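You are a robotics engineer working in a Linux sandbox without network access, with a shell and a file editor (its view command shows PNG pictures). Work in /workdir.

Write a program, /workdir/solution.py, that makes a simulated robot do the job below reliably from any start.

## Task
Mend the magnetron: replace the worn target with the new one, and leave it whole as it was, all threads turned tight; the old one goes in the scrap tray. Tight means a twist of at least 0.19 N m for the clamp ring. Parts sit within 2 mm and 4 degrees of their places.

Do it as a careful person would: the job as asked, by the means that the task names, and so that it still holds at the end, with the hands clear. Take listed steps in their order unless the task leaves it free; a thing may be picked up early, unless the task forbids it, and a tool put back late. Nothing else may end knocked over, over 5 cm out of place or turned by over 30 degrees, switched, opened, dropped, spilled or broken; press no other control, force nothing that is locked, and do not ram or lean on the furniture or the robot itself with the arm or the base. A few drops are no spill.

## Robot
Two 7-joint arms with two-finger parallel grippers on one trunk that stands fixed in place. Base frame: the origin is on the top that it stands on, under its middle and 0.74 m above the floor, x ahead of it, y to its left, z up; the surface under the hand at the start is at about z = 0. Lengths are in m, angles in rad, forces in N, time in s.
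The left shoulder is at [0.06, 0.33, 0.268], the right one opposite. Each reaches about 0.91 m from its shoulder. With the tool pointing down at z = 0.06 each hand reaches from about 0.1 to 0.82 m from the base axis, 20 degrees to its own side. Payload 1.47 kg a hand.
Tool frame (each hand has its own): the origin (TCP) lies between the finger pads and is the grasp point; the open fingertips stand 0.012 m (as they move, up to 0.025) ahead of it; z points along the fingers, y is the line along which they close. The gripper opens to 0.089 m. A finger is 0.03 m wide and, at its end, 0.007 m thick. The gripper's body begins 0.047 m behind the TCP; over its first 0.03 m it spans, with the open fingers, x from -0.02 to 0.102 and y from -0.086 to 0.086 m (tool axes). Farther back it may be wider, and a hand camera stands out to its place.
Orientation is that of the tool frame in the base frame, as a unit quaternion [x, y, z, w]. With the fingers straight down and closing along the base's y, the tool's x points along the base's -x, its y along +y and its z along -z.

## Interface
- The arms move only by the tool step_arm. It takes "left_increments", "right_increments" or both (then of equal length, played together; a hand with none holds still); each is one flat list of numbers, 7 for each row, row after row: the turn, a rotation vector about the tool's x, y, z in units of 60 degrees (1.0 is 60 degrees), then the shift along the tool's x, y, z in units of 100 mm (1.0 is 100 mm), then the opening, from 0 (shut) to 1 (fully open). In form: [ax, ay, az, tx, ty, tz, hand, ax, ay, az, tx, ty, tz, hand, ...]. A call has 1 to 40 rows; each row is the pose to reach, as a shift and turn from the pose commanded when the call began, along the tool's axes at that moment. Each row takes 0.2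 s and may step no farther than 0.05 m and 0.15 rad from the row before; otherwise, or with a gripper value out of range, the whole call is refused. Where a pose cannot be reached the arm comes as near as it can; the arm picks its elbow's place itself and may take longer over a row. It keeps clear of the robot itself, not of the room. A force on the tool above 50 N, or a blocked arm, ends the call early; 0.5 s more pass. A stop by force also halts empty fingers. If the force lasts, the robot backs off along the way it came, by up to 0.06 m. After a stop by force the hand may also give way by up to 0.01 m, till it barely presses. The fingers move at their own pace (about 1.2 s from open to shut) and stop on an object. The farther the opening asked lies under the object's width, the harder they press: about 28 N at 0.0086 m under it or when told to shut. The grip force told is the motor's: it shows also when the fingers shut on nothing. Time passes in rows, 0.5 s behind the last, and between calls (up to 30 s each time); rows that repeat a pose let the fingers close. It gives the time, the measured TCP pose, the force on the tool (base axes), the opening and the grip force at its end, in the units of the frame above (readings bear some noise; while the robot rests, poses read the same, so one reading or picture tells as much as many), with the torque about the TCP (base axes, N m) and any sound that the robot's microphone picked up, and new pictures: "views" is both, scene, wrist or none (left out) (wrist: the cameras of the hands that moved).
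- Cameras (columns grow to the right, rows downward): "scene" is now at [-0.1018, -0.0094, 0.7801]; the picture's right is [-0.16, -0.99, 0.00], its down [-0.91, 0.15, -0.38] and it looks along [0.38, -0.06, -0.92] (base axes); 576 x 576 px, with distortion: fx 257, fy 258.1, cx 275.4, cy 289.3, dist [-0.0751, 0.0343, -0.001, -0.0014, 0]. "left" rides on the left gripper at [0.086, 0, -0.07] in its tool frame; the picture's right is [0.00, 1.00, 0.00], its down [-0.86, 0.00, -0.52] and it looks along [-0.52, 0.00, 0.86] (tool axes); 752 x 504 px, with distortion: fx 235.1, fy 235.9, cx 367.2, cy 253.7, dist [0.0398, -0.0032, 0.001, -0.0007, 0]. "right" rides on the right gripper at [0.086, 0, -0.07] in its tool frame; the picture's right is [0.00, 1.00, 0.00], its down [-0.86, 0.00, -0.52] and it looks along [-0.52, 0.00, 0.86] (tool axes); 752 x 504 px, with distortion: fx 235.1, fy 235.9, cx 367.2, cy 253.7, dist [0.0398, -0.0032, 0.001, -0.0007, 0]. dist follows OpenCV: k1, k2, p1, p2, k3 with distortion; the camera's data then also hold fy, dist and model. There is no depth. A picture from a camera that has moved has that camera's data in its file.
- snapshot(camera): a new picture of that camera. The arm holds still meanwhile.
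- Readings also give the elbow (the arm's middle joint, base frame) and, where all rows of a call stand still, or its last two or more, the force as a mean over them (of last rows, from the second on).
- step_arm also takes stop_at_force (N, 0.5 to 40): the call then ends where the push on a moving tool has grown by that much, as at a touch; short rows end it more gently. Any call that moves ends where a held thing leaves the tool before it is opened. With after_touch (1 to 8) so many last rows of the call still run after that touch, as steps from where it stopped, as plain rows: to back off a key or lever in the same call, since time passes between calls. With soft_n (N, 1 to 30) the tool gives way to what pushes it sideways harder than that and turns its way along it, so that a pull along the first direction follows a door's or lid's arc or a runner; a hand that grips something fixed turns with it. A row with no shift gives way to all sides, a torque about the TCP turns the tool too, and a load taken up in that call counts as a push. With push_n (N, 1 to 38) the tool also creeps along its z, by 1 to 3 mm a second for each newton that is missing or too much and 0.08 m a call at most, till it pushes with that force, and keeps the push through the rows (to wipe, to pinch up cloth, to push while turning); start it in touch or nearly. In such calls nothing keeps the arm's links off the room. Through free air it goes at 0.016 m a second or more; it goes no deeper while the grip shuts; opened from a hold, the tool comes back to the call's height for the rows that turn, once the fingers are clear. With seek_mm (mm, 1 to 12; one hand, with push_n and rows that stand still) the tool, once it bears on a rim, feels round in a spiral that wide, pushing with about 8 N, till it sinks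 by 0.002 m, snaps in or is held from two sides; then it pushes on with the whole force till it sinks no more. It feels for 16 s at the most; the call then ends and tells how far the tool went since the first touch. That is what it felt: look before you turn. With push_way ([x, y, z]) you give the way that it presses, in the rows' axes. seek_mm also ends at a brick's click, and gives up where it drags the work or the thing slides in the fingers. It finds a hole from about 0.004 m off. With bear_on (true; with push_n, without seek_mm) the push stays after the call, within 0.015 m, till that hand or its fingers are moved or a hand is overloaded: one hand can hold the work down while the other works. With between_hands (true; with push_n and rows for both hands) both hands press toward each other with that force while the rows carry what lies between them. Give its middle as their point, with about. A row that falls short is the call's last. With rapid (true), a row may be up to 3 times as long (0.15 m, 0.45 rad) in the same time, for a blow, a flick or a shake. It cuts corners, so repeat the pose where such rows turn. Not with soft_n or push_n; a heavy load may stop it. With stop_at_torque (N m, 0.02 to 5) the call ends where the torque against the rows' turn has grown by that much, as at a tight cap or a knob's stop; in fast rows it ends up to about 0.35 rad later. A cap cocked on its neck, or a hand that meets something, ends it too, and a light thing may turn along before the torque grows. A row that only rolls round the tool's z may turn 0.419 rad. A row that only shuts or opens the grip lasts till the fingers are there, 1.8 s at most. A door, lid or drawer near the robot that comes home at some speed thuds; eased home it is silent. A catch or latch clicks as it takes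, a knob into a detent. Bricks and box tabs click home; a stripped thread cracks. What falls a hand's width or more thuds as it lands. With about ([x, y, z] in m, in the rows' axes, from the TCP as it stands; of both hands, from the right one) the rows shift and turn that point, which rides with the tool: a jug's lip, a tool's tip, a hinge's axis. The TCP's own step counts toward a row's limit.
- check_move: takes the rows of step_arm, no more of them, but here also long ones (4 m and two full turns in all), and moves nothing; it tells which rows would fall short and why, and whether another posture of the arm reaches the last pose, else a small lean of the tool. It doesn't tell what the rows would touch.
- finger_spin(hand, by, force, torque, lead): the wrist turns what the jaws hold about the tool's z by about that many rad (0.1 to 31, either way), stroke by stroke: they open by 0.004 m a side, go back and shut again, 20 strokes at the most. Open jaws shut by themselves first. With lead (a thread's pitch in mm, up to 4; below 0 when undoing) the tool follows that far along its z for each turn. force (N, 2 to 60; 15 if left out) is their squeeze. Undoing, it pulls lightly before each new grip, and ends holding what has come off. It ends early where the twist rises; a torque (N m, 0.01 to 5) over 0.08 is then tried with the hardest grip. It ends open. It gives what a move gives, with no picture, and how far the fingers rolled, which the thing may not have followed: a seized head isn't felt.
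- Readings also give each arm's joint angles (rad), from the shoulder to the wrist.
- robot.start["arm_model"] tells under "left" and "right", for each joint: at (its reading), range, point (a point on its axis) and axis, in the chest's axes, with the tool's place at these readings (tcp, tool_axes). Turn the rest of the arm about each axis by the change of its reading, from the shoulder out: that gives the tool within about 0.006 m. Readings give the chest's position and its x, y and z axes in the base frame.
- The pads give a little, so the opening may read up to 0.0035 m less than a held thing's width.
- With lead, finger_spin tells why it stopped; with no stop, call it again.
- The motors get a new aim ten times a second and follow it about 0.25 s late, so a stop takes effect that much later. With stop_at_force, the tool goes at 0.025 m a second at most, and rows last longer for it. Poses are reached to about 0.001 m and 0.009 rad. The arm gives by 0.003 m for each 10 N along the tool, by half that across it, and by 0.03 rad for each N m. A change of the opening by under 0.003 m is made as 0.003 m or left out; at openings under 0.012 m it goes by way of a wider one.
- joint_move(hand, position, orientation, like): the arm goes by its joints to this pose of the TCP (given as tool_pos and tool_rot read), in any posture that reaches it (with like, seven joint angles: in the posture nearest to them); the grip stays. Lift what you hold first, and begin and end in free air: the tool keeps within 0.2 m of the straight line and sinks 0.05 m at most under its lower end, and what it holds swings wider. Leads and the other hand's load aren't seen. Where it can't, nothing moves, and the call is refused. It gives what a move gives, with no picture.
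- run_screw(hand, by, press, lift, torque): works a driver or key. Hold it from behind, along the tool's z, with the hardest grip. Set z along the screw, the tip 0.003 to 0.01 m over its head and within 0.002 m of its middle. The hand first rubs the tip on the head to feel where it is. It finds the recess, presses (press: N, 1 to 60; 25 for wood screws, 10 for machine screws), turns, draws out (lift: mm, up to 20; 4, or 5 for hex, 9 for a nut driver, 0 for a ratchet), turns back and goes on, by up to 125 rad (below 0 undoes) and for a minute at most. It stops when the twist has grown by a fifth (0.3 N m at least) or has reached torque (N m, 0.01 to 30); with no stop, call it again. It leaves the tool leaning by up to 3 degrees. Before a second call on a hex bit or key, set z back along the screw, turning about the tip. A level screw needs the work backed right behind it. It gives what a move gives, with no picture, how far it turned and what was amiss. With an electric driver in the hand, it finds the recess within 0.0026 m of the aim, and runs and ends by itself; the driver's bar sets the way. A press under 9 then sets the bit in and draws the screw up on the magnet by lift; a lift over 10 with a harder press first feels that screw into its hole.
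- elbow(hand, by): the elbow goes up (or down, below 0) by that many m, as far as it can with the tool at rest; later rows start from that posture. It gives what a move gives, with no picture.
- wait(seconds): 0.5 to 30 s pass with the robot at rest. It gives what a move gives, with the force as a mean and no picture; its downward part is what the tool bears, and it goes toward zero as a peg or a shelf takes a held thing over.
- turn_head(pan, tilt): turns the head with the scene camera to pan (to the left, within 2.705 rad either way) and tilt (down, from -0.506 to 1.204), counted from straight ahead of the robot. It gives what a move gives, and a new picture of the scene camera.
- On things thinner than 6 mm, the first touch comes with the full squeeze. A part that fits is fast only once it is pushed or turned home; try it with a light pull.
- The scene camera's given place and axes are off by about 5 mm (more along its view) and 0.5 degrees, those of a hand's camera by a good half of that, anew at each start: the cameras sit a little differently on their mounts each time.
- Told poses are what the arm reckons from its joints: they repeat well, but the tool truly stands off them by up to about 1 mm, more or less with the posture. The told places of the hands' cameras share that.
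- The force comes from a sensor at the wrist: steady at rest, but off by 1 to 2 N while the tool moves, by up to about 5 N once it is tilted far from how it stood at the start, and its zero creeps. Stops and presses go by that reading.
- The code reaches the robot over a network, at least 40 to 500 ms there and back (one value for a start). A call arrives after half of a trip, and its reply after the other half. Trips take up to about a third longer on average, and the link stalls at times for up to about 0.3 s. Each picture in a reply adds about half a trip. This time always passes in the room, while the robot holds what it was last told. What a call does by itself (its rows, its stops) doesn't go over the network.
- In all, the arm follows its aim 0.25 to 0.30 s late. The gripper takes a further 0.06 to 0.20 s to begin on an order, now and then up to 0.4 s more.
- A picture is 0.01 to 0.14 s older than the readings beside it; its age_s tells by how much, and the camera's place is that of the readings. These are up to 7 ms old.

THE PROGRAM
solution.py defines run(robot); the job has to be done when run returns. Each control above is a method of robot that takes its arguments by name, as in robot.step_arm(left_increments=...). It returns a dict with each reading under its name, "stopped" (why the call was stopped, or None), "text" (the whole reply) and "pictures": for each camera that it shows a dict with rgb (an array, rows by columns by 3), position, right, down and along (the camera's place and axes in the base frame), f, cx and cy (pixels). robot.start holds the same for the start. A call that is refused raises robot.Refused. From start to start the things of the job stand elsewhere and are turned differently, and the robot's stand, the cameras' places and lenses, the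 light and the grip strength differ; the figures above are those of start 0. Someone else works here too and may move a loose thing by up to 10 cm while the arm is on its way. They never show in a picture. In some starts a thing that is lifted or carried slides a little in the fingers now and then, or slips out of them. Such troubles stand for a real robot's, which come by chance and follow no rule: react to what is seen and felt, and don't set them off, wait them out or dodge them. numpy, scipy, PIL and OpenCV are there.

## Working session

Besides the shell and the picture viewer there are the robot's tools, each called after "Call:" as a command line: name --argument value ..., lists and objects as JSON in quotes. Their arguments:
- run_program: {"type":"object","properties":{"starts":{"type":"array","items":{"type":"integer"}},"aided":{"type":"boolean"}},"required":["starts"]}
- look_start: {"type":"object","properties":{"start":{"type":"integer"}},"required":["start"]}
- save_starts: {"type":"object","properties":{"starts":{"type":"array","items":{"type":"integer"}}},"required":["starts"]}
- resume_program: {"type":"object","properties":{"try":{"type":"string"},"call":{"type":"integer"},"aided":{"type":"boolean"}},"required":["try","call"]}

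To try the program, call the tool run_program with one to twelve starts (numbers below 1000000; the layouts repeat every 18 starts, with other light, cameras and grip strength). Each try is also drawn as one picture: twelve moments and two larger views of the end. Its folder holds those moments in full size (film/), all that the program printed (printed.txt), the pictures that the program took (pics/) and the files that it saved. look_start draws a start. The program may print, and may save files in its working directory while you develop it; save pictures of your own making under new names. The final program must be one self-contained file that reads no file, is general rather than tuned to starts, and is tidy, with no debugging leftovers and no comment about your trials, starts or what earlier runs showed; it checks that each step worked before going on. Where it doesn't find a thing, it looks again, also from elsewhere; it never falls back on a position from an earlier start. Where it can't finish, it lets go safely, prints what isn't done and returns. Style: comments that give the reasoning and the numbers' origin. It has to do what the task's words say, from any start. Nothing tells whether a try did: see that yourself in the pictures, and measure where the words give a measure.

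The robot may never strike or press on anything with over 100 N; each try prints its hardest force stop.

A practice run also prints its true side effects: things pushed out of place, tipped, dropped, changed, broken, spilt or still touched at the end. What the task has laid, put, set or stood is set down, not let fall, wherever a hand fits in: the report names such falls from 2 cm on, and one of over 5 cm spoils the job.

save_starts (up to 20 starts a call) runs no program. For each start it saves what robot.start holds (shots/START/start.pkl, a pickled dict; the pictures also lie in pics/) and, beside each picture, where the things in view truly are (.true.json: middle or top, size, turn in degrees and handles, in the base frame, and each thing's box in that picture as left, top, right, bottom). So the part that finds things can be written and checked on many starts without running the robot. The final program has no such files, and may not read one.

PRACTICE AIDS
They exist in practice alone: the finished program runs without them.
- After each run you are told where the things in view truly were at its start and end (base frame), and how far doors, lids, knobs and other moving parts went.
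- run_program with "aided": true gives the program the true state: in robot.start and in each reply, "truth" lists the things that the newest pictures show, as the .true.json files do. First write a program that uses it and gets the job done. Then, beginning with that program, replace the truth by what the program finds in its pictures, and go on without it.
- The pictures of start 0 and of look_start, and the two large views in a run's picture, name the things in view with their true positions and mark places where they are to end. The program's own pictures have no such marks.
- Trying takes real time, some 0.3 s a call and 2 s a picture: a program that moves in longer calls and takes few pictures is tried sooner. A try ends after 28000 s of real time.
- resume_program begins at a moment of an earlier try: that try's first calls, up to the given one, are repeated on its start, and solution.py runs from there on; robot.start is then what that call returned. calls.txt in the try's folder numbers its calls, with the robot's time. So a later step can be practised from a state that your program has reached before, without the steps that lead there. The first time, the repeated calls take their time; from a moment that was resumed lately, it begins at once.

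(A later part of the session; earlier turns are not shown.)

```bash
cd /workdir && cat dev/p4_job.py
```

```text
# ---------------------------------------------------------------- the job

LEANS = (0.0, 0.15, -0.15, 0.3, -0.3)   # for tight places; at 0.3 a target is held by 4.5 mm only
POST = 0.018      # height of the post on which the new target lies
PITCH = 0.0012    # the ring's thread: 3 turns raise it by 3.5 mm
TIGHT = 0.29      # N m: half as much again as asked, and less than the ring comes with


class Job:
    def __init__(self, robot):
        self.robot = robot
        self.shield, self.ring, self.worn, self.new = parts = make_parts()
        self.room = Room(parts)
        self.arms = [Arm(robot, "left"), Arm(robot, "right")]
        self.main = None    # the arm that works at the magnetron
        self.arm = None     # the arm that is out
        self.yaws = None    # first, middle and last yaw of a stroke of the main arm's wrist there
        self.lost = set()   # parts that have to be searched for
        self.unscrewed = False
        self.failed = []    # poses from which a part could not be taken

    # ------------------------------------------------------------ finding things

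    def scene(self, pan=0.0):
        return View(self.robot.turn_head(pan=pan, tilt=1.2)["pictures"]["scene"])

    def survey(self):
        """Turns both arms away and finds leaflet, magnetron, tray and new target."""
        for arm in self.arms:
            # The hand is about to turn round: up over the leaflet, and back from the wall.
            arm.move(np.r_[min(arm.pose[0], 0.34), arm.pose[1], 0.42, arm.pose[3:]])
        views = []
        for arm in self.arms:
            arm.swing(READY)
            views.append(arm.look())
            arm.swing(FOLDING)
            arm.swing(FOLDED)
        for pan in (0.0, 0.5, -0.5):
            views.append(self.scene(pan))
            score, foot, angle = see_leaflet(views[-1])
            log("leaflet", score, foot, np.degrees(angle), true("leaflet"))  #DBG
            if score > 0.5:
                break
        self.room.leaflet = Frame(foot, turn(angle * UP))
        self.shield.place = self.find(self.shield, views, [self.shield.seat])
        self.room.cathode = level(self.shield.place, 0.0)
        self.ring.place, self.worn.place = self.room.seat(self.ring), self.room.seat(self.worn)
        self.find_tray(views, [0.25, 0.0], 0.6)
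        self.new.place = self.room.rest = self.find(self.new, views, [POST + self.new.height])
        self.main = max(self.arms, key=lambda arm: apart(arm.base, self.room.cathode))

    def find_tray(self, views, near, reach):
        score, middle, angle = max((see_tray(view, near, reach) for view in views), key=lambda seen: seen[0])
        log("tray", score, middle, np.degrees(angle), true("scrap tray"))  #DBG
        if score < 0.4:
            raise Trouble("the scrap tray is not in sight")
        # The tray's walls shift it by up to 8 mm in a near picture; that is no sign of a move.
        if self.room.tray is None or apart(middle, self.room.tray.place) > 0.015:
            self.room.tray = Frame(level(middle, 0.004), turn(angle * UP))

    def mistaken(self, view, part, place):
        """Whether a look-alike lies in that line of sight: a picture on the leaflet, or a part."""
        pixel = view.pixels(place)
        if self.room.backdrop(view.at_height(pixel, 0.0)[0], 0.0) > 0.01:
            return True
        return not part.hole and any(
            apart(view.at_height(pixel, other.place[2])[0], other.place) < other.radius + 0.005
            for other in self.room.parts if other is not part and other.place is not None)

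    def find(self, part, views, heights):
        """The place that looks most like the part in all views together."""
        best = (0.0, None)
        for view in views:
            for score, place in (found for z in heights for found in candidates(view, part, z)):
                if score > 0.5 and not self.mistaken(view, part, place):
                    # Things that merely share the colour score up to 0.45.
                    votes = [match_face(other, part, place, 0.015, [place[2]])[0] - 0.45 for other in views]
                    log("   candidate", part.name, place, round(score, 2), np.round(votes, 2))  #DBG
                    best = max(best, (np.sum(np.maximum(votes, 0)), place), key=lambda seen: seen[0])
        log("found", part.name, best, true(part))  #DBG
        if best[0] < 0.1:
            raise Lost(part, "is not in sight")
        return best[1]

    def search(self, part):
        """Looks for a part that is not where it was, from more and more places."""
        arm, views = self.arm, []
        heights = [part.height, part.seat, part.seat + part.height]
        arm.spread(OPEN)
        for y in (arm.pose[1], -0.25, 0.25, 0.0):
            try:
                self.go(np.array([0.3, np.clip(y, -0.3, 0.3), 0.3, 0.0, 0.0]))
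                views += [arm.look(), self.scene()]
                part.place = self.find(part, views, heights)
                break
            except Trouble:
                continue
        else:
            raise Trouble("the %s is nowhere in sight" % part.name)
        if self.yaws is not None:
            part.mounted = False
            if apart(part.place, self.room.cathode) < 0.03:
                self.go_over(self.at_seat(part))
                self.sight(part)
                part.mounted = bool(np.all(np.abs(part.place - self.room.seat(part)) < [0.003, 0.003, 0.005]))

    def measure(self, part, view, near, reach, spread, tag=""):
        """Fits the part's face within a reach of a place and a spread of its height; None if absent."""
        heights = near[2] + np.arange(-spread, spread + 1e-6, 0.003)
        score, place = match_face(view, part, near, reach, heights)
        fit = fit_face(view, part, place) if score > 0.5 else None
        log("   measure", tag, part.name, "score %.2f" % score, mm(place), fit and (mm(fit.place), np.degrees(fit.axis[:2]).round(1), round(fit.share, 2)), true(part))  #DBG
        dump(part, near, fit, tag)  #DBG
        return fit if fit and fit.share > 0.4 else None

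    def sight(self, part):
        """Looks from the hand at a loose part and notes its place."""
        view = self.arm.look()
        fit = self.measure(part, view, part.place, 0.02, 0.018, "sight")
        if fit is None:
            part.place = self.find(part, [view], [part.height, POST + part.height])
            return
        # The line of sight is surer than the distance, so the part is set on what it stands on.
        floors = np.array([self.room.tray.place[2] * self.room.in_tray(fit.place), POST])
        tops = self.room.cathode[2] + floors + part.height
        top = tops[np.argmin(np.abs(tops - fit.place[2]))]
        as_before = view.at_height(view.pixels(fit.place), part.place[2])[0]
        if self.arm.bias is None and apart(as_before, part.place) < 0.015:
            part.place = as_before
        elif abs(top - fit.place[2]) < 0.006:
            part.place = view.at_height(view.pixels(fit.place), top)[0]
        else:
            part.place = fit.place

    def gauge(self):
        """Looks at the part between the fingers and notes where it sits."""
        arm, part = self.arm, self.arm.held
        fit = self.measure(part, arm.look(), arm.tool.place + arm.tool.axes @ arm.hold, 0.01, 0.012, "gauge")
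        if fit:
            arm.hold = arm.tool.axes.T @ (fit.place - arm.tool.place)
            log("   hold", mm(arm.hold), "nominal", mm(hold_on(part, arm.pose[4])))  #DBG

    # ------------------------------------------------------------ carrying things

    def use(self, arm):
        """Brings that arm out, after turning the other away."""
        if self.arm is not arm:
            if self.arm:
                self.withdraw()
                self.arm.swing(FOLDING)
                self.arm.swing(FOLDED)
            self.arm = arm
            arm.swing(FOLDING)
            arm.swing(READY)

    def withdraw(self):
        self.go(np.r_[self.arm.base + [0.3, 0.0, 0.42], 0.0, 0.0])

    def route(self, goal, *beyond):
        """The first way to the goal that the arm can follow, and go on from; or None."""
        arm = self.arm
        opening = 2 * arm.held.radius if arm.held else arm.jaws
        straight = (arm.pose[0] + goal[0]) / 2
        for bow in [straight] + [x for x in (0.26, 0.32) if x > straight + 0.01]:
            way = self.room.way(arm.pose, goal, bow, opening, arm.held)
            if arm.reaches(way + list(beyond)):
                return way
        return None

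    def go(self, goal):
        way = self.route(goal)
        if way is None:
            raise Trouble("the %s arm finds no way" % self.arm.side)
        self.arm.travel(*way)

    def options(self, arm, part, place, lean):
        """Poses with room for the open hand round the part at that place, the roomiest first."""
        poses = [pose for pose in arm.grips(part, place, lean)
                 if not any(np.allclose(pose, other, atol=0.01) for other in self.failed)]
        if not poses:
            return []
        space = sum(self.room.lowest(poses, 2 * part.radius + 0.016, None, part, margin) < np.array(poses)[:, 2]
                    for margin in (0.004, 0.012, 0.025))
        return [poses[k] for k in np.argsort(-space, kind="stable") if space[k]]

    def plan(self, part, places, lean):
        """The first of the places that the arm gets to with the part, and its pose there; or None."""
        for place in places:
            for low in self.options(self.arm, part, place, lean):
                # 4 mm deeper, so that the pose isn't just at the limit.
                if self.route(raised(low, HOVER), raised(low, -0.004)):
                    return place, low
        return None

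    def take(self, part, arms, leans, places=None):
        """Picks the part up, if an arm and a lean get to it and on to one of the places."""
        for lean in leans:
            for arm in sorted(arms, key=lambda arm: arm is not self.arm):
                goals = [place for place in places or [] if self.options(arm, part, place, lean)]
                if (goals or not places) and self.options(arm, part, part.place, lean):
                    self.use(arm)
                    arm.spread(2 * part.radius + 0.02)
                    found = self.plan(part, [part.place], lean)
                    if found and (not places or self.plan(part, goals, lean)):
                        self.pick(part, found[1])
                        return True
        return False

    def fetch(self, part, places=None):
        """Gets a part into a hand that reaches one of the places, or else upright into the main hand.

        Where no hand gets to both, the part goes by way of the bench.
        """
        arms, leans = (self.arms, LEANS) if places else ([self.main], [0.0])
        if not self.take(part, arms, leans, places):
            spots = self.room.free_spots(part, self.arms, part.place)
            if not self.take(part, self.arms, LEANS, spots):
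                raise Trouble("neither arm reaches the %s" % part.name)
            self.put(spots)
            if not self.take(part, arms, leans, places):
                raise Trouble("neither arm gets the %s to its place" % part.name)

    def pick(self, part, low):
        """Takes a part up. A loose one may have been moved, so it is looked at down to the last."""
        arm, (yaw, lean) = self.arm, low[3:]
        self.go(raised(low, HOVER))
        arm.hold = hold_on(part, lean)
        # From here the fingertips are 8 mm above the part.
        over = part.height - part.tips + 0.008
        for slack in (0.02, 0.008):
            planned = part.place
            if not part.mounted:
                self.sight(part)
            if np.linalg.norm(part.place - planned) > slack:
                raise Trouble("the %s has been moved" % part.name)
            low = pose_for(part.place, yaw, lean, arm.hold)
            self.failed.append(low)
            arm.travel(raised(low, over), stop_at_force=6)
            self.failed.pop()
        self.failed.append(low)
        # Fingertips that meet the ground a little early are round the part all the same.
        if arm.move(low, step=0.004, stop_at_force=5) and arm.pose[2] > low[2] + 0.004:
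            raise Trouble("something is in the way at the %s" % part.name)
        arm.grip(part)
        self.failed.pop()
        self.lift()

    def lift(self):
        """Draws the gripped part 16 mm up: out of its seat, but not so high that a slip would matter."""
        arm = self.arm
        arm.move(raised(arm.pose, 0.016), step=0.003)
        arm.held.mounted = False

    def hover(self, places):
        """Carries the held part over the first of the places that is in reach."""
        arm, part = self.arm, self.arm.held
        found = self.plan(part, places, min(LEANS, key=lambda lean: abs(lean - arm.pose[4])))
        if found is None:
            raise Trouble("no place for the %s is in reach" % part.name)
        self.go(raised(found[1], HOVER))
        return found

    def put(self, places):
        """Sets the held part down at one of the places."""
        arm, part = self.arm, self.arm.held
        place, low = self.hover(places)
        # A part may slide down in the fingers by 8 mm; a touch from 15 mm up is something else.
        if arm.move(raised(low, 0.015), step=0.005, stop_at_force=4) or not arm.touch(0.025, 1.0):
            self.room.blocked.append(place)
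            raise Trouble("the %s can't be set down there" % part.name)
        part.place = level(arm.tool.place + arm.tool.axes @ arm.hold, place[2])
        arm.spread(2 * part.radius + 0.014)
        arm.travel(raised(low, HOVER), step=0.015)
        self.sight(part)

    def set_aside(self):
        part = self.arm.held
        self.put(self.room.free_spots(part, [self.arm, self.main], self.arm.pose))

    # ------------------------------------------------------------ work at the magnetron

    def at_seat(self, part, yaw=None):
        """The pose for gripping a part on the magnetron."""
        return pose_for(self.room.seat(part), self.yaws[1] if yaw is None else yaw, 0.0, hold_on(part, 0.0))

    def go_over(self, pose):
        self.use(self.main)
        self.go(raised(pose, TRAVEL - pose[2]))

    def feel_shield(self):
        """Sets the fingertips on the shield's 10 mm wide top and gives its height."""
        arm, opening = self.main, 0.041
        top = pose_for(self.room.seat(self.shield), self.yaws[1], 0.0, fingertips(opening) * UP)
        arm.travel(raised(top, 0.025))
        arm.spread(opening)
        arm.settle(raised(top, 0.012))
        if not arm.touch(0.018):
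            raise Lost(self.shield, "is not on the magnetron")
        return arm.tool.place[2] - fingertips(opening)

    def find_stroke(self):
        """Comes over the magnetron and finds a range of up to 120 degrees for the wrist there."""
        arm, shield = self.main, self.shield
        # At this yaw the camera and the open fingers are farthest from the other arm's base.
        best = np.sign(arm.base[1]) * np.pi / 4
        self.go_over(self.at_seat(shield, best))
        yaws = best + np.radians(13) * np.arange(-7, 8)
        free = [arm.reaches([self.at_seat(shield, yaw)]) for yaw in yaws]
        ranges = [yaws[[k, k + steps]] for steps in range(10, 3, -1)
                  for k in sorted(range(15 - steps), key=lambda k: abs(2 * k + steps - 14))
                  if all(free[k:k + steps + 1])]
        log("free yaws", np.degrees(yaws[free]))  #DBG
        if not ranges:
            raise Trouble("the wrist has no room to turn at the magnetron")
        # 5 degrees at either end are left to spare.
        return np.linspace(*(ranges[0] + np.radians([5, -5])), 3)

    def find_axis(self):
        """Finds the magnetron's axis and height in the main arm's own readings."""
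        arm, shield = self.main, self.shield
        self.room.cathode, self.yaws = level(shield.place, 0.0), None
        yaws = self.find_stroke()
        # The camera's error turns with the hand, so looks from two sides part it from the place.
        rows, seen = [], []
        for yaw in yaws[::2]:
            arm.travel(np.r_[self.room.cathode[:2], 0.18, yaw, 0.0], still=1)
            fit = self.measure(shield, arm.look(), self.room.seat(shield), 0.025, 0.015, "axis")
            if fit is None:
                raise Lost(shield, "is not where it seemed to be")
            rows.append(np.c_[np.eye(2), arm.tool.axes[:2, :2]])
            seen.append(fit.place[:2])
        self.room.cathode = level(np.linalg.solve(np.vstack(rows), np.concatenate(seen)), 0.0)
        self.yaws = yaws
        log("axis by sight", mm(self.room.cathode))  #DBG
        self.room.cathode[2] = self.feel_shield() - shield.seat
        # Fingers that shut on the shield draw the tool onto its axis, along their closing line.
        lines, offsets = [], []
        for yaw in yaws:
            self.reach_for(shield, yaw)
            arm.grip(shield)
            lines.append(arm.tool.axes[:2, 1])
            offsets.append(lines[-1] @ arm.tool.place[:2])
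            arm.spread(OPEN)
        self.room.cathode[:2] = np.linalg.lstsq(lines, offsets, rcond=None)[0]
        log("axis by touch", mm(self.room.cathode), mm(np.array(lines) @ self.room.cathode[:2] - offsets), np.degrees(self.yaws))  #DBG
        for part in (shield, self.ring, self.worn):
            part.place, part.mounted = self.room.seat(part), True

    def learn_bias(self, part):
        """Compares where the camera sees a mounted part with where it is known to be."""
        arm = self.main
        fit = self.measure(part, arm.look(), self.room.seat(part), 0.012, 0.015, "bias")
        if fit is None:
            raise Lost(part, "is not seen on the magnetron")
        miss = arm.tool.axes.T @ (fit.place - self.room.seat(part))
        arm.bias = miss if arm.bias is None else arm.bias + miss
        log("bias", part.name, mm(arm.bias))  #DBG

    def reach_for(self, part, yaw=None):
        """Puts the open fingers round a part on the magnetron."""
        arm, low = self.main, self.at_seat(part, yaw)
        over = raised(low, part.height - part.tips + 0.008)
        if self.arm is arm and apart(arm.pose, low) < 0.01:
            arm.travel(raised(arm.pose, max(over[2] - arm.pose[2], 0.0)))
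        else:
            self.go_over(low)
        arm.jaws = 2 * part.radius + 0.016
        arm.travel(raised(over, 0.005), still=3)
        arm.travel(low, step=0.004, stop_at_force=5)
        arm.hold = hold_on(part, 0.0)

    def clear_off(self, part):
        """Moves a part that has dropped onto the magnetron to the bench."""
        if apart(part.place, self.room.cathode) < 0.08:
            self.fetch(part)
            self.set_aside()

    def take_off_shield(self):
        if not self.shield.mounted:
            return self.clear_off(self.shield)
        self.reach_for(self.shield)
        self.learn_bias(self.shield)
        self.main.grip(self.shield)
        self.lift()
        self.set_aside()

    def take_off_ring(self):
        """Unscrews the right-hand thread stroke by stroke, with a light pull after each."""
        arm, ring = self.main, self.ring
        if not ring.mounted:
            return self.clear_off(ring)
        first, _, last = self.yaws
        self.reach_for(ring)
        if not self.unscrewed:
            self.learn_bias(ring)
        self.unscrewed = True
        start, rise = self.at_seat(ring, first), PITCH * (last - first) / (2 * np.pi)
        # Twice the thread's 3 turns, in case the fingers slip.
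        for stroke in range(int(12 * np.pi / (last - first))):
            start[2] = self.room.seat(ring)[2] + arm.hold[2] + min(stroke * rise, 3 * PITCH)
            arm.travel(start)
            arm.grip(ring)
            arm.move(start + [0, 0, 0.0016, last - first, 0])
            if not arm.move(raised(arm.pose, 0.008), step=0.001, stop_at_force=4):
                break
            arm.spread(2 * ring.radius + 0.012)
        else:
            raise Trouble("the clamp ring doesn't come loose")
        log("ring free after", stroke + 1)  #DBG
        ring.mounted = False
        self.set_aside()

    def tray_spots(self):
        """Places in the tray: its middle, or a little off where that is too near to a base."""
        tray = self.room.tray
        return [tray.place + tray.axes @ [x, y, self.worn.height]
                for x, y in ((0, 0), (0.008, 0.02), (0.008, -0.02), (-0.008, 0.02), (-0.008, -0.02))]

    def scrap_worn_target(self):
        self.fetch(self.worn, self.tray_spots())
        self.hover(self.tray_spots())
        self.find_tray([self.arm.look()], self.room.tray.place, 0.12)
        self.put(self.tray_spots())
        self.find_tray([self.arm.look()], self.room.tray.place, 0.12)
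        if not self.room.in_tray(self.worn.place, self.worn.radius - 0.006):
            raise Trouble("the worn target is not in the tray")

    def offer(self, part, rim):
        """Lowers a part onto the magnetron and feels round till it sinks; gives its height over its seat.

        Off the axis it bears at the height "rim" over its seat.
        """
        arm = self.main
        self.fetch(part)
        self.go_over(self.at_seat(part))
        arm.travel(raised(self.at_seat(part), rim + 0.014))
        self.gauge()
        low = pose_for(self.room.seat(part), self.yaws[1], 0.0, arm.hold)
        arm.settle(raised(low, rim + 0.004))
        arm.touch(rim + 0.008)
        log("   offered at", mm(arm.tool.place - low[:3]), true(part))  #DBG
        arm.move(arm.pose, still=3, push_n=5, seek_mm=3)
        log("   sought", mm(arm.tool.place - low[:3]))  #DBG
        self.gauge()
        gap = (arm.tool.place + arm.tool.axes @ arm.hold - self.room.seat(part))[2]
        log("   gap", mm(gap))  #DBG
        return gap

    def leave_on(self, part):
        part.place, part.mounted = self.room.seat(part), True
        self.main.spread(2 * part.radius + 0.014)

    def held_all_round(self):
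        """Whether the pocket's wall stops the target on all four sides."""
        arm, middle, pushes = self.main, self.main.pose, []
        for way in circle(4):
            arm.move(middle + np.r_[0.003 * way, 0, 0], step=0.001, still=1)
            pushes.append(-arm.force @ way)
        arm.move(middle, step=0.001)
        log("   pushes", np.round(pushes, 1))  #DBG
        return min(pushes[0] + pushes[2], pushes[1] + pushes[3]) > 5

    def fit_new_target(self):
        arm, new = self.main, self.new
        if self.offer(new, 0.002) > 0.004 or not self.held_all_round():
            raise Trouble("the new target doesn't go into its pocket")
        self.leave_on(new)
        arm.travel(raised(arm.pose, 0.012))
        fit = self.measure(new, arm.look(), self.room.seat(new), 0.008, 0.006, "seated")
        log("   target off by", fit and mm(arm.tool.axes.T @ (fit.place - self.room.seat(new))))  #DBG

    def fit_ring(self):
        arm, ring = self.main, self.ring
        first, middle, last = self.yaws
        if ring.mounted:
            self.reach_for(ring)
        elif self.offer(ring, 0.007) > 0.0053:
            raise Trouble("the clamp ring doesn't go onto its thread")
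        self.leave_on(ring)
        turned = 0.0
        for _ in range(int(12 * np.pi / (last - first))):
            start = raised(self.at_seat(ring, last), max(3 * PITCH - PITCH * turned / (2 * np.pi), 0.0))
            arm.travel(start)
            arm.grip(ring)
            stopped = arm.move(raised(start, -0.0016), start + [0, 0, -0.002, first - last, 0], stop_at_torque=0.15)
            turned += last - arm.pose[3]
            arm.spread(2 * ring.radius + 0.012)
            if stopped:
                break
        else:
            raise Trouble("the clamp ring doesn't get tight")
        log("   turned", np.degrees(turned), true(ring))  #DBG
        arm.travel(self.at_seat(ring, last))
        free = arm.twist
        arm.grip(ring)
        while arm.twist - free < TIGHT:
            if arm.pose[3] < first:
                raise Trouble("the clamp ring doesn't get tight")
            arm.move(arm.pose - [0, 0, 0, 0.05, 0], still=1)
        log("   twist", arm.twist - free, true(ring))  #DBG
        arm.spread(2 * ring.radius + 0.016)
        arm.travel(self.at_seat(ring))
        fit = self.measure(ring, arm.look(), self.room.seat(ring), 0.006, 0.003, "seated")
        log("   ring off by", fit and mm(fit.place - self.room.seat(ring)))  #DBG

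    def fit_shield(self):
        arm, shield = self.main, self.shield
        if shield.mounted:
            self.go_over(self.at_seat(shield))
        elif self.offer(shield, 0.045) > 0.006:
            raise Trouble("the shield doesn't go over the ring")
        self.leave_on(shield)
        arm.travel(raised(arm.pose, TRAVEL - arm.pose[2]), step=0.015)
        top = self.feel_shield()
        log("   shield proud by", mm(top - self.room.seat(shield)[2]))  #DBG
        while "heard" not in arm.text and arm.force[2] < 40:
            arm.move(raised(arm.pose, -0.001), still=1)
        log("   pressed", arm.force, "heard" in arm.text)  #DBG
        arm.move(raised(arm.pose, 0.03), step=0.005)
        top = self.feel_shield()
        log("   shield proud by", mm(top - self.room.seat(shield)[2]))  #DBG
        arm.travel(raised(arm.pose, 0.04))

    # ------------------------------------------------------------ the order of work

    def attempt(self, step):
        """Runs a step, and again after putting right what went wrong."""
        trouble = None
        for _ in range(8):
            log("==", step.__name__)  #DBG
            try:
                if trouble and self.arm:
                    self.let_go()
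                for part in list(self.lost):
                    self.search(part)
                    self.lost.remove(part)
                return step()
            except (Trouble, self.robot.Refused) as raised_now:
                log("!! TROUBLE", repr(raised_now), true(raised_now.part) if isinstance(raised_now, Lost) else "")  #DBG
                trouble = raised_now
                if isinstance(trouble, Lost) and self.arm:
                    self.lost.add(trouble.part)
        raise trouble

    def let_go(self):
        """Frees the hand: it backs up, and sets down what it holds."""
        arm = self.arm
        if not arm.held or arm.held.mounted:
            arm.spread(max(arm.opening, arm.jaws) + 0.012)
        arm.move(raised(arm.pose, np.clip(TRAVEL - arm.pose[2], 0.0, 0.07)), step=0.012)
        if arm.held:
            self.set_aside()


def run(robot):
    debug(robot)  #DBG
    job = Job(robot)
    steps = [(job.survey, "finding the parts"),
             (job.find_axis, "measuring the magnetron"),
             (job.take_off_shield, "taking the shield off"),
             (job.take_off_ring, "unscrewing the clamp ring"),
             (job.scrap_worn_target, "scrapping the worn target"),
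             (job.fit_new_target, "fitting the new target"),
             (job.fit_ring, "tightening the clamp ring"),
             (job.fit_shield, "pressing the shield home")]
    try:
        while steps:
            job.attempt(steps[0][0])
            steps.pop(0)
        job.withdraw()
    except (Trouble, robot.Refused) as trouble:
        print("Stopped: %s. Not done: %s." % (trouble, ", ".join(name for _, name in steps)))
```

```bash
cd /workdir && cat dev/dbg.py dev/build.py dev/ed.py dev/sum.sh; ls runs/017_start1 runs/017_start1/film; grep -n "" runs/017_start1/log.txt | sed -n '120,200p' | cut -c1-230
```

```text
np.set_printoptions(precision=4, suppress=True, linewidth=250)
_log = open('log.txt', 'w'); _truth = {}; _calls = [0]
def log(*a): print(*a, file=_log, flush=True)
def mm(v): return (np.asarray(v)*1000).round(1)
_names = {'shield': 'ground shield', 'ring': 'clamp ring'}
def true(part=None):
    if part is None: return [true(n) for n in ('ground shield', 'clamp ring', 'worn target', 'new target')]
    n = getattr(part, 'name', part); t = _truth.get(_names.get(n, n))
    return t and 'TRUE@%d %s %s yaw %s tilt %s' % (t['call'], n, t['centre'], t['yaw'], t.get('tilt'))
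_last = {}
def dump(part, near, fit, tag):
    import pickle, os
    t = _truth.get(_names.get(part.name, part.name))
    if _last and t:
        pickle.dump(dict(picture=_last['picture'], tool=tuple(_last['tool']), camera_axes=_last['camera_axes'], side=_last['side'], part=part.name, near=near, fit=fit and tuple(fit), truth=t, tag=tag, mounted=part.mounted), open('dump_%03d.pkl' % _calls[0], 'wb'))
def debug(robot):
    def wrap(name):
        f = getattr(robot, name)
        def g(*a, **k):
            r = f(*a, **k); _calls[0] += 1
            for t in r.get('truth', []): _truth[t['name']] = dict(t, call=_calls[0])
            if name in ('snapshot', 'turn_head'): log('      #%d' % _calls[0], name, k)
            return r
        setattr(robot, name, g)
    for n in ('step_arm', 'snapshot', 'check_move', 'joint_move', 'turn_head', 'wait'): wrap(n)
def show(s, r, opt):
    extra = [l[:230] for l in r['text'].split('\n') if not l.startswith(('left_', 'right_', 'chest', 'head', 'clock', 'left joints', 'right joints', 'truth'))]
    A = s.tool.axes
    t = s.held and _truth.get(_names.get(s.held.name, s.held.name))
    if t and t['call'] == _calls[0]: extra.insert(0, 'HELD %s %s tilt %s' % (s.held.name, mm(A.T @ (np.array(t['centre']) + UP * s.held.height / 2 - s.tool.place)), t['tilt']))
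    log('      #%d t=%.1f' % (_calls[0], r['clock']), s.side[0], mm(s.tool.place), 'e', mm(s.tool.place-s.pose[:3]), 'yaw %.0f' % np.degrees(np.arctan2(A[0, 1], -A[1, 1])), 'tilt', np.degrees(A[:2, 2]).round(1), 'F', s.force, 'Tz', s.twist, 'op', s.opening, r[s.side+'_gripper_force'], opt or '', *extra)


import sys,re
parts=[open('/workdir/dev/%s.py'%n).read() for n in ('p0_head','p1_view','p2_find','p3_arm','p4_job')]
if len(sys.argv)>1 and sys.argv[1]=='final':
    s=''.join(l for l in ''.join(parts).splitlines(True) if not l.rstrip().endswith('#DBG'))
else:
    s=parts[0]+open('/workdir/dev/dbg.py').read()+''.join(parts[1:])
compile(s,'solution.py','exec')
open('/workdir/solution.py','w').write(s)
def sub(f,a,b,n=1):
    s=open(f).read(); assert a in s,(f,a); open(f,'w').write(s.replace(a,b) if n==0 else s.replace(a,b,n))
def block(f,start,end,new):
    s=open(f).read(); a=s.index(start); b=s.index(end,a+1) if end else len(s); open(f,'w').write(s[:a]+new+s[b:])
p0,p1,p2,p3,p4=['/workdir/dev/%s.py'%n for n in ('p0_head','p1_view','p2_find','p3_arm','p4_job')]
#!/bin/bash
for d in "$@"; do echo "#### $d"; grep -v '^      ' $d/log.txt | grep -v '^   candidate\|^left_\|^right_\|^chest\|^head\|^clock' | sed 's/np.float64//g; s/array//g' | cut -c1-${W:-230}; done
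runs/017_start1:
calls.txt
dump_032.pkl
dump_034.pkl
dump_058.pkl
dump_069.pkl
dump_074.pkl
dump_131.pkl
film
film.png
log.txt
pics
printed.txt
solution.py

runs/017_start1/film:
00_0s.png
01_22s.png
02_39s.png
03_61s.png
04_86s.png
05_110s.png
06_132s.png
07_169s.png
08_214s.png
09_270s.png
10_301s.png
11_369s.png
120:      #95 t=176.2 r [150.6 200.5 136.1] e [ 0.2  0.3 -3.4] yaw -105 tilt [ 0.1 -0.1] F [ 0.3  0.  -0.3] Tz -0.01 op 0.0616 0.0 
121:      #96 t=177.9 r [150.5 200.  139.3] e [ 0.1 -0.2 -0.2] yaw -105 tilt [ 0.2 -0. ] F [-0.1 -0.1 -0.4] Tz 0.0 op 0.0488 27.1 
122:      #97 t=182.0 r [150.8 200.3 139.7] e [ 0.4  0.1 -1.4] yaw 15 tilt [0.1 0.1] F [ 3.1  1.7 -0.2] Tz -0.04 op 0.0488 27.3  HELD ring [-0.9  0.1  7.7] tilt 0
123:      #98 t=183.3 r [150.8 200.3 139.7] e [ 0.4  0.1 -9.4] yaw 15 tilt [0.1 0.1] F [ 1.3 -0.1 -0.1] Tz 0.04 op 0.0488 27.2 {'stop_at_force': 4} HELD ring [-0.9  0.1  7.7] tilt 0 stopped in row 3 (right hand): the force on the 
124:      #99 t=184.5 r [150.8 200.3 139.6] e [ 0.4  0.1 -1.7] yaw 15 tilt [0.1 0.1] F [ 0.5  0.2 -0.2] Tz 0.0 op 0.0611 0.1 
125:      #100 t=188.5 r [150.3 200.1 138.6] e [-0.1 -0.1 -1.3] yaw -105 tilt [-0.   0.3] F [ 0.1  0.  -0.3] Tz 0.0 op 0.0611 0.2 
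126:      #101 t=190.3 r [150.4 199.8 138.5] e [-0.  -0.4 -1.4] yaw -105 tilt [-0.  -0.3] F [0.1 0.3 0.1] Tz 0.0 op 0.0488 27.1 
127:      #102 t=194.3 r [151.1 200.3 138.9] e [ 0.7  0.1 -2.6] yaw 15 tilt [0.1 0. ] F [ 2.9  2.  -0.2] Tz -0.04 op 0.0488 26.9  HELD ring [-1.2 -0.   6.9] tilt 0
128:      #103 t=195.6 r [151.1 200.3 138.9] e [  0.7   0.1 -10.6] yaw 15 tilt [0. 0.] F [ 1.   0.  -0.2] Tz 0.04 op 0.0488 27.6 {'stop_at_force': 4} HELD ring [-1.1 -0.   6.9] tilt 0 stopped in row 3 (right hand): the force on th
129:      #104 t=197.0 r [150.1 200.4 138.8] e [-0.3  0.2 -2.9] yaw 15 tilt [0. 0.] F [0.2 0.4 0. ] Tz 0.0 op 0.0611 0.1 
130:      #105 t=201.0 r [150.5 199.9 137.6] e [ 0.1 -0.3 -2.7] yaw -105 tilt [0.1 0.1] F [0.4 0.  0.2] Tz -0.01 op 0.0611 0.1 
131:      #106 t=202.8 r [150.5 200.1 139.9] e [ 0.1 -0.1 -0.4] yaw -105 tilt [-0.1 -0.1] F [0.3 0.  0.3] Tz -0.01 op 0.048 27.3 
132:      #107 t=206.8 r [150.8 200.5 140.3] e [ 0.4  0.3 -1.6] yaw 15 tilt [0. 0.] F [ 3.   1.4 -0.4] Tz -0.05 op 0.048 27.3  HELD ring [-0.9  0.3  8.3] tilt 0
133:      #108 t=208.1 r [150.8 200.5 140.3] e [ 0.4  0.3 -9.6] yaw 15 tilt [0. 0.] F [ 1.3  0.  -0.3] Tz 0.03 op 0.048 27.4 {'stop_at_force': 4} HELD ring [-0.9  0.3  8.3] tilt 0 stopped in row 3 (right hand): the force on the to
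134:      #109 t=209.5 r [149.8 200.3 140.4] e [-0.6  0.1 -1.7] yaw 15 tilt [0. 0.] F [ 0.2  0.  -0.1] Tz -0.01 op 0.0616 0.0 
135:      #110 t=213.7 r [150.4 200.2 139.1] e [-0.  -0.  -1.6] yaw -105 tilt [-0.3 -0. ] F [ 0.1  0.1 -0.3] Tz -0.01 op 0.0616 0.0 
136:      #111 t=216.2 r [150.4 200.1 139.7] e [-0.  -0.1 -1. ] yaw -105 tilt [-0.2 -0.1] F [ 0.6  0.4 -0.4] Tz 0.0 op 0.0488 26.7 
137:      #112 t=220.2 r [150.7 200.5 140.1] e [ 0.3  0.3 -2.2] yaw 15 tilt [0. 0.] F [ 2.1  3.5 -5.1] Tz -0.03 op 0.0488 26.9  HELD ring [-0.8  0.3  7.1] tilt 0
138:      #113 t=221.7 r [150.8 200.5 140.1] e [  0.4   0.3 -10.2] yaw 15 tilt [0. 0.] F [ 0.4 -0.6 -0.5] Tz 0.04 op 0.0488 26.9 {'stop_at_force': 4} HELD ring [-0.9  0.3  7.1] tilt 0 stopped in row 4 (right hand): the force on th
139:      #114 t=223.8 r [149.9 200.4 139. ] e [-0.5  0.2 -3.5] yaw 15 tilt [-0.1 -0. ] F [ 0.2  0.2 -0.2] Tz -0.01 op 0.0611 0.0 
140:      #115 t=227.9 r [150.2 200.4 137.9] e [-0.2  0.2 -3.2] yaw -105 tilt [-0.2  0. ] F [ 0.   0.1 -0.4] Tz 0.0 op 0.0611 0.1 
141:      #116 t=230.4 r [150.7 200.4 140.1] e [ 0.3  0.2 -1. ] yaw -105 tilt [-0.1  0.2] F [ 0.3  0.3 -0.4] Tz 0.0 op 0.0488 27.7 
142:      #117 t=234.4 r [150.3 200.1 140.5] e [-0.1 -0.1 -2.2] yaw 15 tilt [0.1 0. ] F [ 0.6  2.2 -6.6] Tz -0.01 op 0.0488 27.6  HELD ring [-0.3  0.   7.5] tilt 0
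143:      #118 t=235.9 r [150.3 200.2 140.5] e [ -0.1  -0.  -10.2] yaw 15 tilt [0.1 0. ] F [-0.4 -1.3 -0.6] Tz 0.02 op 0.0488 28.2 {'stop_at_force': 4} HELD ring [-0.4  0.1  7.5] tilt 0 stopped in row 4 (right hand): the force on 
144:      #119 t=238.1 r [150.2 200.3 139.2] e [-0.2  0.1 -3.7] yaw 15 tilt [0.1 0. ] F [ 0.3  0.4 -0.3] Tz -0.01 op 0.0608 0.1 
145:      #120 t=242.1 r [150.3 200.4 138.3] e [-0.1  0.2 -3.2] yaw -105 tilt [-0.1 -0.2] F [ 0.3  0.1 -0.4] Tz 0.0 op 0.0608 0.1 
146:      #121 t=243.9 r [150.4 200.3 140.7] e [-0.   0.1 -0.8] yaw -105 tilt [-0.  -0.2] F [ 0.3  0.  -0.5] Tz 0.01 op 0.048 27.5 
147:      #122 t=247.9 r [150.1 200.3 141.8] e [-0.3  0.1 -1.3] yaw 15 tilt [ 0.1 -0.2] F [ 0.6  0.2 -1.2] Tz 0.0 op 0.048 27.7  HELD ring [-0.2  0.2  7.8] tilt 0
148:      #123 t=250.3 r [149.9 200.  150.2] e [-0.5 -0.2 -0.9] yaw 15 tilt [ 0.1 -0.1] F [ 0.2  0.2 -1.1] Tz -0.01 op 0.048 27.5 {'stop_at_force': 4} HELD ring [-0.9 -0.3  7.2] tilt 0
149:ring free after 10
150:      check [ 0.2   -0.12   0.022  0.524  0.   ] every row is in reach
151:      check [ 0.2   -0.12   0.086  0.524  0.   ] every row is in reach
152:      #126 t=253.6 r [ 199.6 -120.    85.9] e [-0.4  0.  -0.6] yaw 30 tilt [ 0.1 -0.2] F [ 0.3  0.3 -1. ] Tz 0.0 op 0.048 27.5  HELD ring [-0.5 -0.3 12.9] tilt 1
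153:      #127 t=256.4 r [ 200.4 -120.5   40.9] e [ 0.4 -0.5 -0.6] yaw 30 tilt [-0.1 -0. ] F [ 0.3  0.4 -1.1] Tz 0.0 op 0.048 27.7 {'stop_at_force': 4} HELD ring [-0.6  0.2 11.9] tilt 1
154:      #128 t=259.4 r [ 200.2 -120.3   31. ] e [ 0.2 -0.3 14.5] yaw 30 tilt [0. 0.] F [ 0.3 -0.1  0.1] Tz 0.01 op 0.048 27.6 {'stop_at_force': 3} HELD ring [-0.5  0.5 13. ] tilt 0 stopped in row 12 (right hand): the force on th
155:      #129 t=260.9 r [ 200.2 -120.2   31. ] e [ 0.2 -0.2  0. ] yaw 30 tilt [0. 0.] F [ 0.4  0.2 -0.3] Tz 0.0 op 0.0637 0.1 
156:      #130 t=262.3 r [ 199.9 -120.2   86.5] e [-0.1 -0.2  0. ] yaw 30 tilt [0.1 0.1] F [ 0.2  0.1 -0.3] Tz -0.01 op 0.0637 0.1 
157:      #131 t=263.1 r [ 200.  -120.1   86.2] e [ 0.  -0.1 -0.3] yaw 30 tilt [0. 0.] F [ 0.3  0.1 -0.2] Tz 0.0 op 0.0637 0.1 {'views': 'wrist'}
158:   measure sight ring score 0.94 [ 200.  -119.9   15. ] (array([ 200.3, -119.9,   15. ]), array([ 0.3, -0.6]), np.float64(0.62)) TRUE@131 ring [0.2, -0.121, 0.009] yaw 42.0 tilt 0
159:== scrap_worn_target
160:      check [ 0.36 -0.33  0.42  0.    0.  ] every row is in reach
161:      #133 t=266.6 r [ 360.3 -330.3  420.2] e [ 0.2 -0.3  0.2] yaw 0 tilt [0.2 0.1] F [ 0.2 -0.2 -0.4] Tz 0.0 op 0.0637 0.1 
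162:      #134 t=270.2 r [ 233.9 -672.7  384.8] e [0. 0. 0.] yaw -63 tilt [ 0. -0.] F [ 0.4  0.1 -0.2] Tz 0.0 op 0.0637 0.0 {'swing': [-1.141, -0.3, 0.031, 1.899, 0.009, 1.543, -0.009]}
163:      #135 t=272.2 r [-248.5 -768.5  330.1] e [0. 0. 0.] yaw -125 tilt [0.3 0.2] F [-0.2  0.2  0. ] Tz -0.01 op 0.0637 0.0 {'swing': [-2.122, 0.208, -0.072, 1.492, 0.017, 1.447, -0.014]}
164:      #136 t=274.9 l [233.3 673.2 384.2] e [0. 0. 0.] yaw 63 tilt [ 0.2 -0.1] F [-0.2  0.4  0.5] Tz 0.01 op 0.0888 0.0 {'swing': [-1.141, -0.298, 0.03, 1.899, 0.012, 1.541, -0.012]}
165:      #137 t=277.8 l [366.5 331.1 438.2] e [0. 0. 0.] yaw 0 tilt [0.3 0.1] F [-0.1  0.3 -0.1] Tz 0.01 op 0.0888 0.1 {'swing': [-0.007, -0.503, 0.002, 1.902, 0.0, 1.737, -0.002]}
166:      #138 t=278.8 l [366.6 331.2 438.2] e [0.1 0.1 0. ] yaw 0 tilt [0.3 0.1] F [-0.2  0.1 -0.1] Tz 0.0 op 0.0579 0.1 
167:      check [ 0.15   0.2    0.141 -0.524  0.   ] every row is in reach
168:      check [0.198 0.46  0.028 0.524 0.   ] every row is in reach
169:      check [ 0.15   0.2    0.205 -0.524  0.   ] every row is in reach
170:      #142 t=282.6 l [150.7 200.2 205.5] e [ 0.3 -0.   0.1] yaw -30 tilt [-0.1  0.1] F [-0.3  0.3 -0.4] Tz 0.0 op 0.0579 0.0 
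171:      #143 t=285.0 l [150.6 200.  160.5] e [ 0.2 -0.2  0.1] yaw -30 tilt [-0.1  0.1] F [-0.2  0.4  0.3] Tz 0.0 op 0.0579 0.0 {'stop_at_force': 6}
172:      #144 t=285.8 l [150.7 199.9 160.8] e [ 0.3 -0.3  0.4] yaw -30 tilt [-0.2  0.1] F [-0.3  0.4  0.2] Tz 0.0 op 0.0579 0.0 {'stop_at_force': 6}
173:      #145 t=287.3 l [150.  199.4 145.3] e [-0.4 -0.8 -0.1] yaw -30 tilt [-0.1  0.1] F [-0.4  0.2  0.2] Tz 0.0 op 0.0579 0.1 {'stop_at_force': 5}
174:      #146 t=289.1 l [150.1 199.7 145.3] e [-0.3 -0.5 -0.1] yaw -30 tilt [0.1 0.1] F [-0.3  0.3  0.1] Tz 0.0 op 0.0376 27.0 
175:      #147 t=290.9 l [149.8 199.7 160.9] e [-0.6 -0.5 -0.5] yaw -30 tilt [0.  0.1] F [ 0.   0.1 -0.6] Tz -0.01 op 0.0376 27.0  HELD worn target [ 0.  -0.3 17.9] tilt 0
176:      check [0.198 0.46  0.028 0.524 0.   ] left hand would fall short: row 4, 5, 6 (row 4: the arm would meet the robot's body; short by 0.087 m and 0.332 rad; another posture of the arm reaches the last pose)
177:      check [0.198 0.46  0.028 0.524 0.   ] every row is in reach
178:      check [0.198 0.46  0.092 0.524 0.   ] left hand would fall short: row 4, 5 (row 4: the arm would meet the robot's body; short by 0.087 m and 0.332 rad; another posture of the arm reaches the last pose)
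179:      check [0.198 0.46  0.092 0.524 0.   ] every row is in reach
180:      #152 t=293.3 l [230.1 294.  142.7] e [  32.1 -166.    50.7] yaw -8 tilt [-0.1 -0.1] F [-0.9  0.2  0. ] Tz 0.0 op 0.0051 1.3  HELD worn target [ 57.3 -85.5 120.4] tilt 48 stopped in row 7 (left hand): the held thing left 
181:!! TROUBLE Lost('the worn target slipped out of the fingers') TRUE@152 worn target [0.299, 0.37, 0.017] yaw 34.0 tilt 48
182:== scrap_worn_target
183:      #153 t=294.3 l [230.1 294.2 142.8] e [0.  0.2 0.1] yaw -8 tilt [ 0. -0.] F [-0.1  0.1  0.1] Tz 0.01 op 0.0168 0.0 
184:      #154 t=295.8 l [229.5 294.4 190.6] e [-0.6  0.4  0.6] yaw -8 tilt [ 0. -0.] F [ 0.1  0.4 -0.1] Tz 0.0 op 0.0168 0.1 
185:      #155 t=297.8 l [229.6 294.3 190.5] e [-0.5  0.3  0.5] yaw -8 tilt [ 0. -0.] F [0.  0.7 0. ] Tz 0.0 op 0.0888 0.0 
186:      check [0.3   0.294 0.3   0.    0.   ] every row is in reach
187:      #157 t=299.3 l [300.3 294.3 299.8] e [ 0.3  0.3 -0.2] yaw -0 tilt [-0.1 -0.2] F [ 0.  -0.2 -0.1] Tz 0.0 op 0.0888 0.0 
188:      #158 t=300.2 l [299.7 293.2 300.7] e [-0.3 -0.8  0.7] yaw -0 tilt [-0.  -0.1] F [ 0.1  0.2 -0.2] Tz -0.01 op 0.0888 0.0 {'views': 'wrist'}
189:      #159 turn_head {'pan': 0.0, 'tilt': 1.2}
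190:   candidate worn target [0.297  0.3752 0.01  ] 0.78 [0.33 0.42]
191:   candidate worn target [0.2944 0.3806 0.01  ] 0.87 [0.34 0.42]
192:   candidate worn target [0.2334 0.3198 0.128 ] 0.66 [-0.41  0.21]
193:   candidate worn target [0.2282 0.3149 0.138 ] 0.62 [-0.44  0.17]
194:found worn target (np.float64(0.7612894535064697), array([0.2944, 0.3806, 0.01  ])) TRUE@159 worn target [0.294, 0.373, 0.005] yaw -64.0 tilt 0
195:      check [0.36 0.33 0.42 0.   0.  ] every row is in reach
196:      #161 t=303.8 l [360.  330.  420.9] e [-0.1  0.   0.9] yaw -0 tilt [-0.  -0.2] F [-0.2  0.1  0. ] Tz -0.01 op 0.0888 0.0 
197:      #162 t=305.9 l [234.2 672.9 384.3] e [0. 0. 0.] yaw 63 tilt [ 0.  -0.3] F [-0.3 -0.2  0. ] Tz 0.0 op 0.0888 0.0 {'swing': [-1.133, -0.295, 0.026, 1.894, 0.009, 1.545, -0.007]}
198:      #163 t=307.8 l [-247.9  768.6  331.1] e [0. 0. 0.] yaw 125 tilt [ 0.2 -0.1] F [-0.1  0.2 -0.1] Tz 0.01 op 0.0888 0.0 {'swing': [-2.121, 0.206, -0.073, 1.491, 0.017, 1.449, -0.012]}
199:      #164 t=310.5 r [ 232.7 -673.7  384.3] e [0. 0. 0.] yaw -63 tilt [ 0.1 -0.1] F [ 0.2  0.  -0.3] Tz 0.0 op 0.0637 0.1 {'swing': [-1.138, -0.3, 0.026, 1.901, 0.009, 1.539, -0.012]}
200:      #165 t=313.4 r [ 366.4 -330.6  438.7] e [0. 0. 0.] yaw -0 tilt [-0.  -0.1] F [ 0.6  0.  -0.2] Tz 0.0 op 0.0637 0.0 {'swing': [0.0, -0.497, 0.0, 1.897, -0.002, 1.742, 0.0]}
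```

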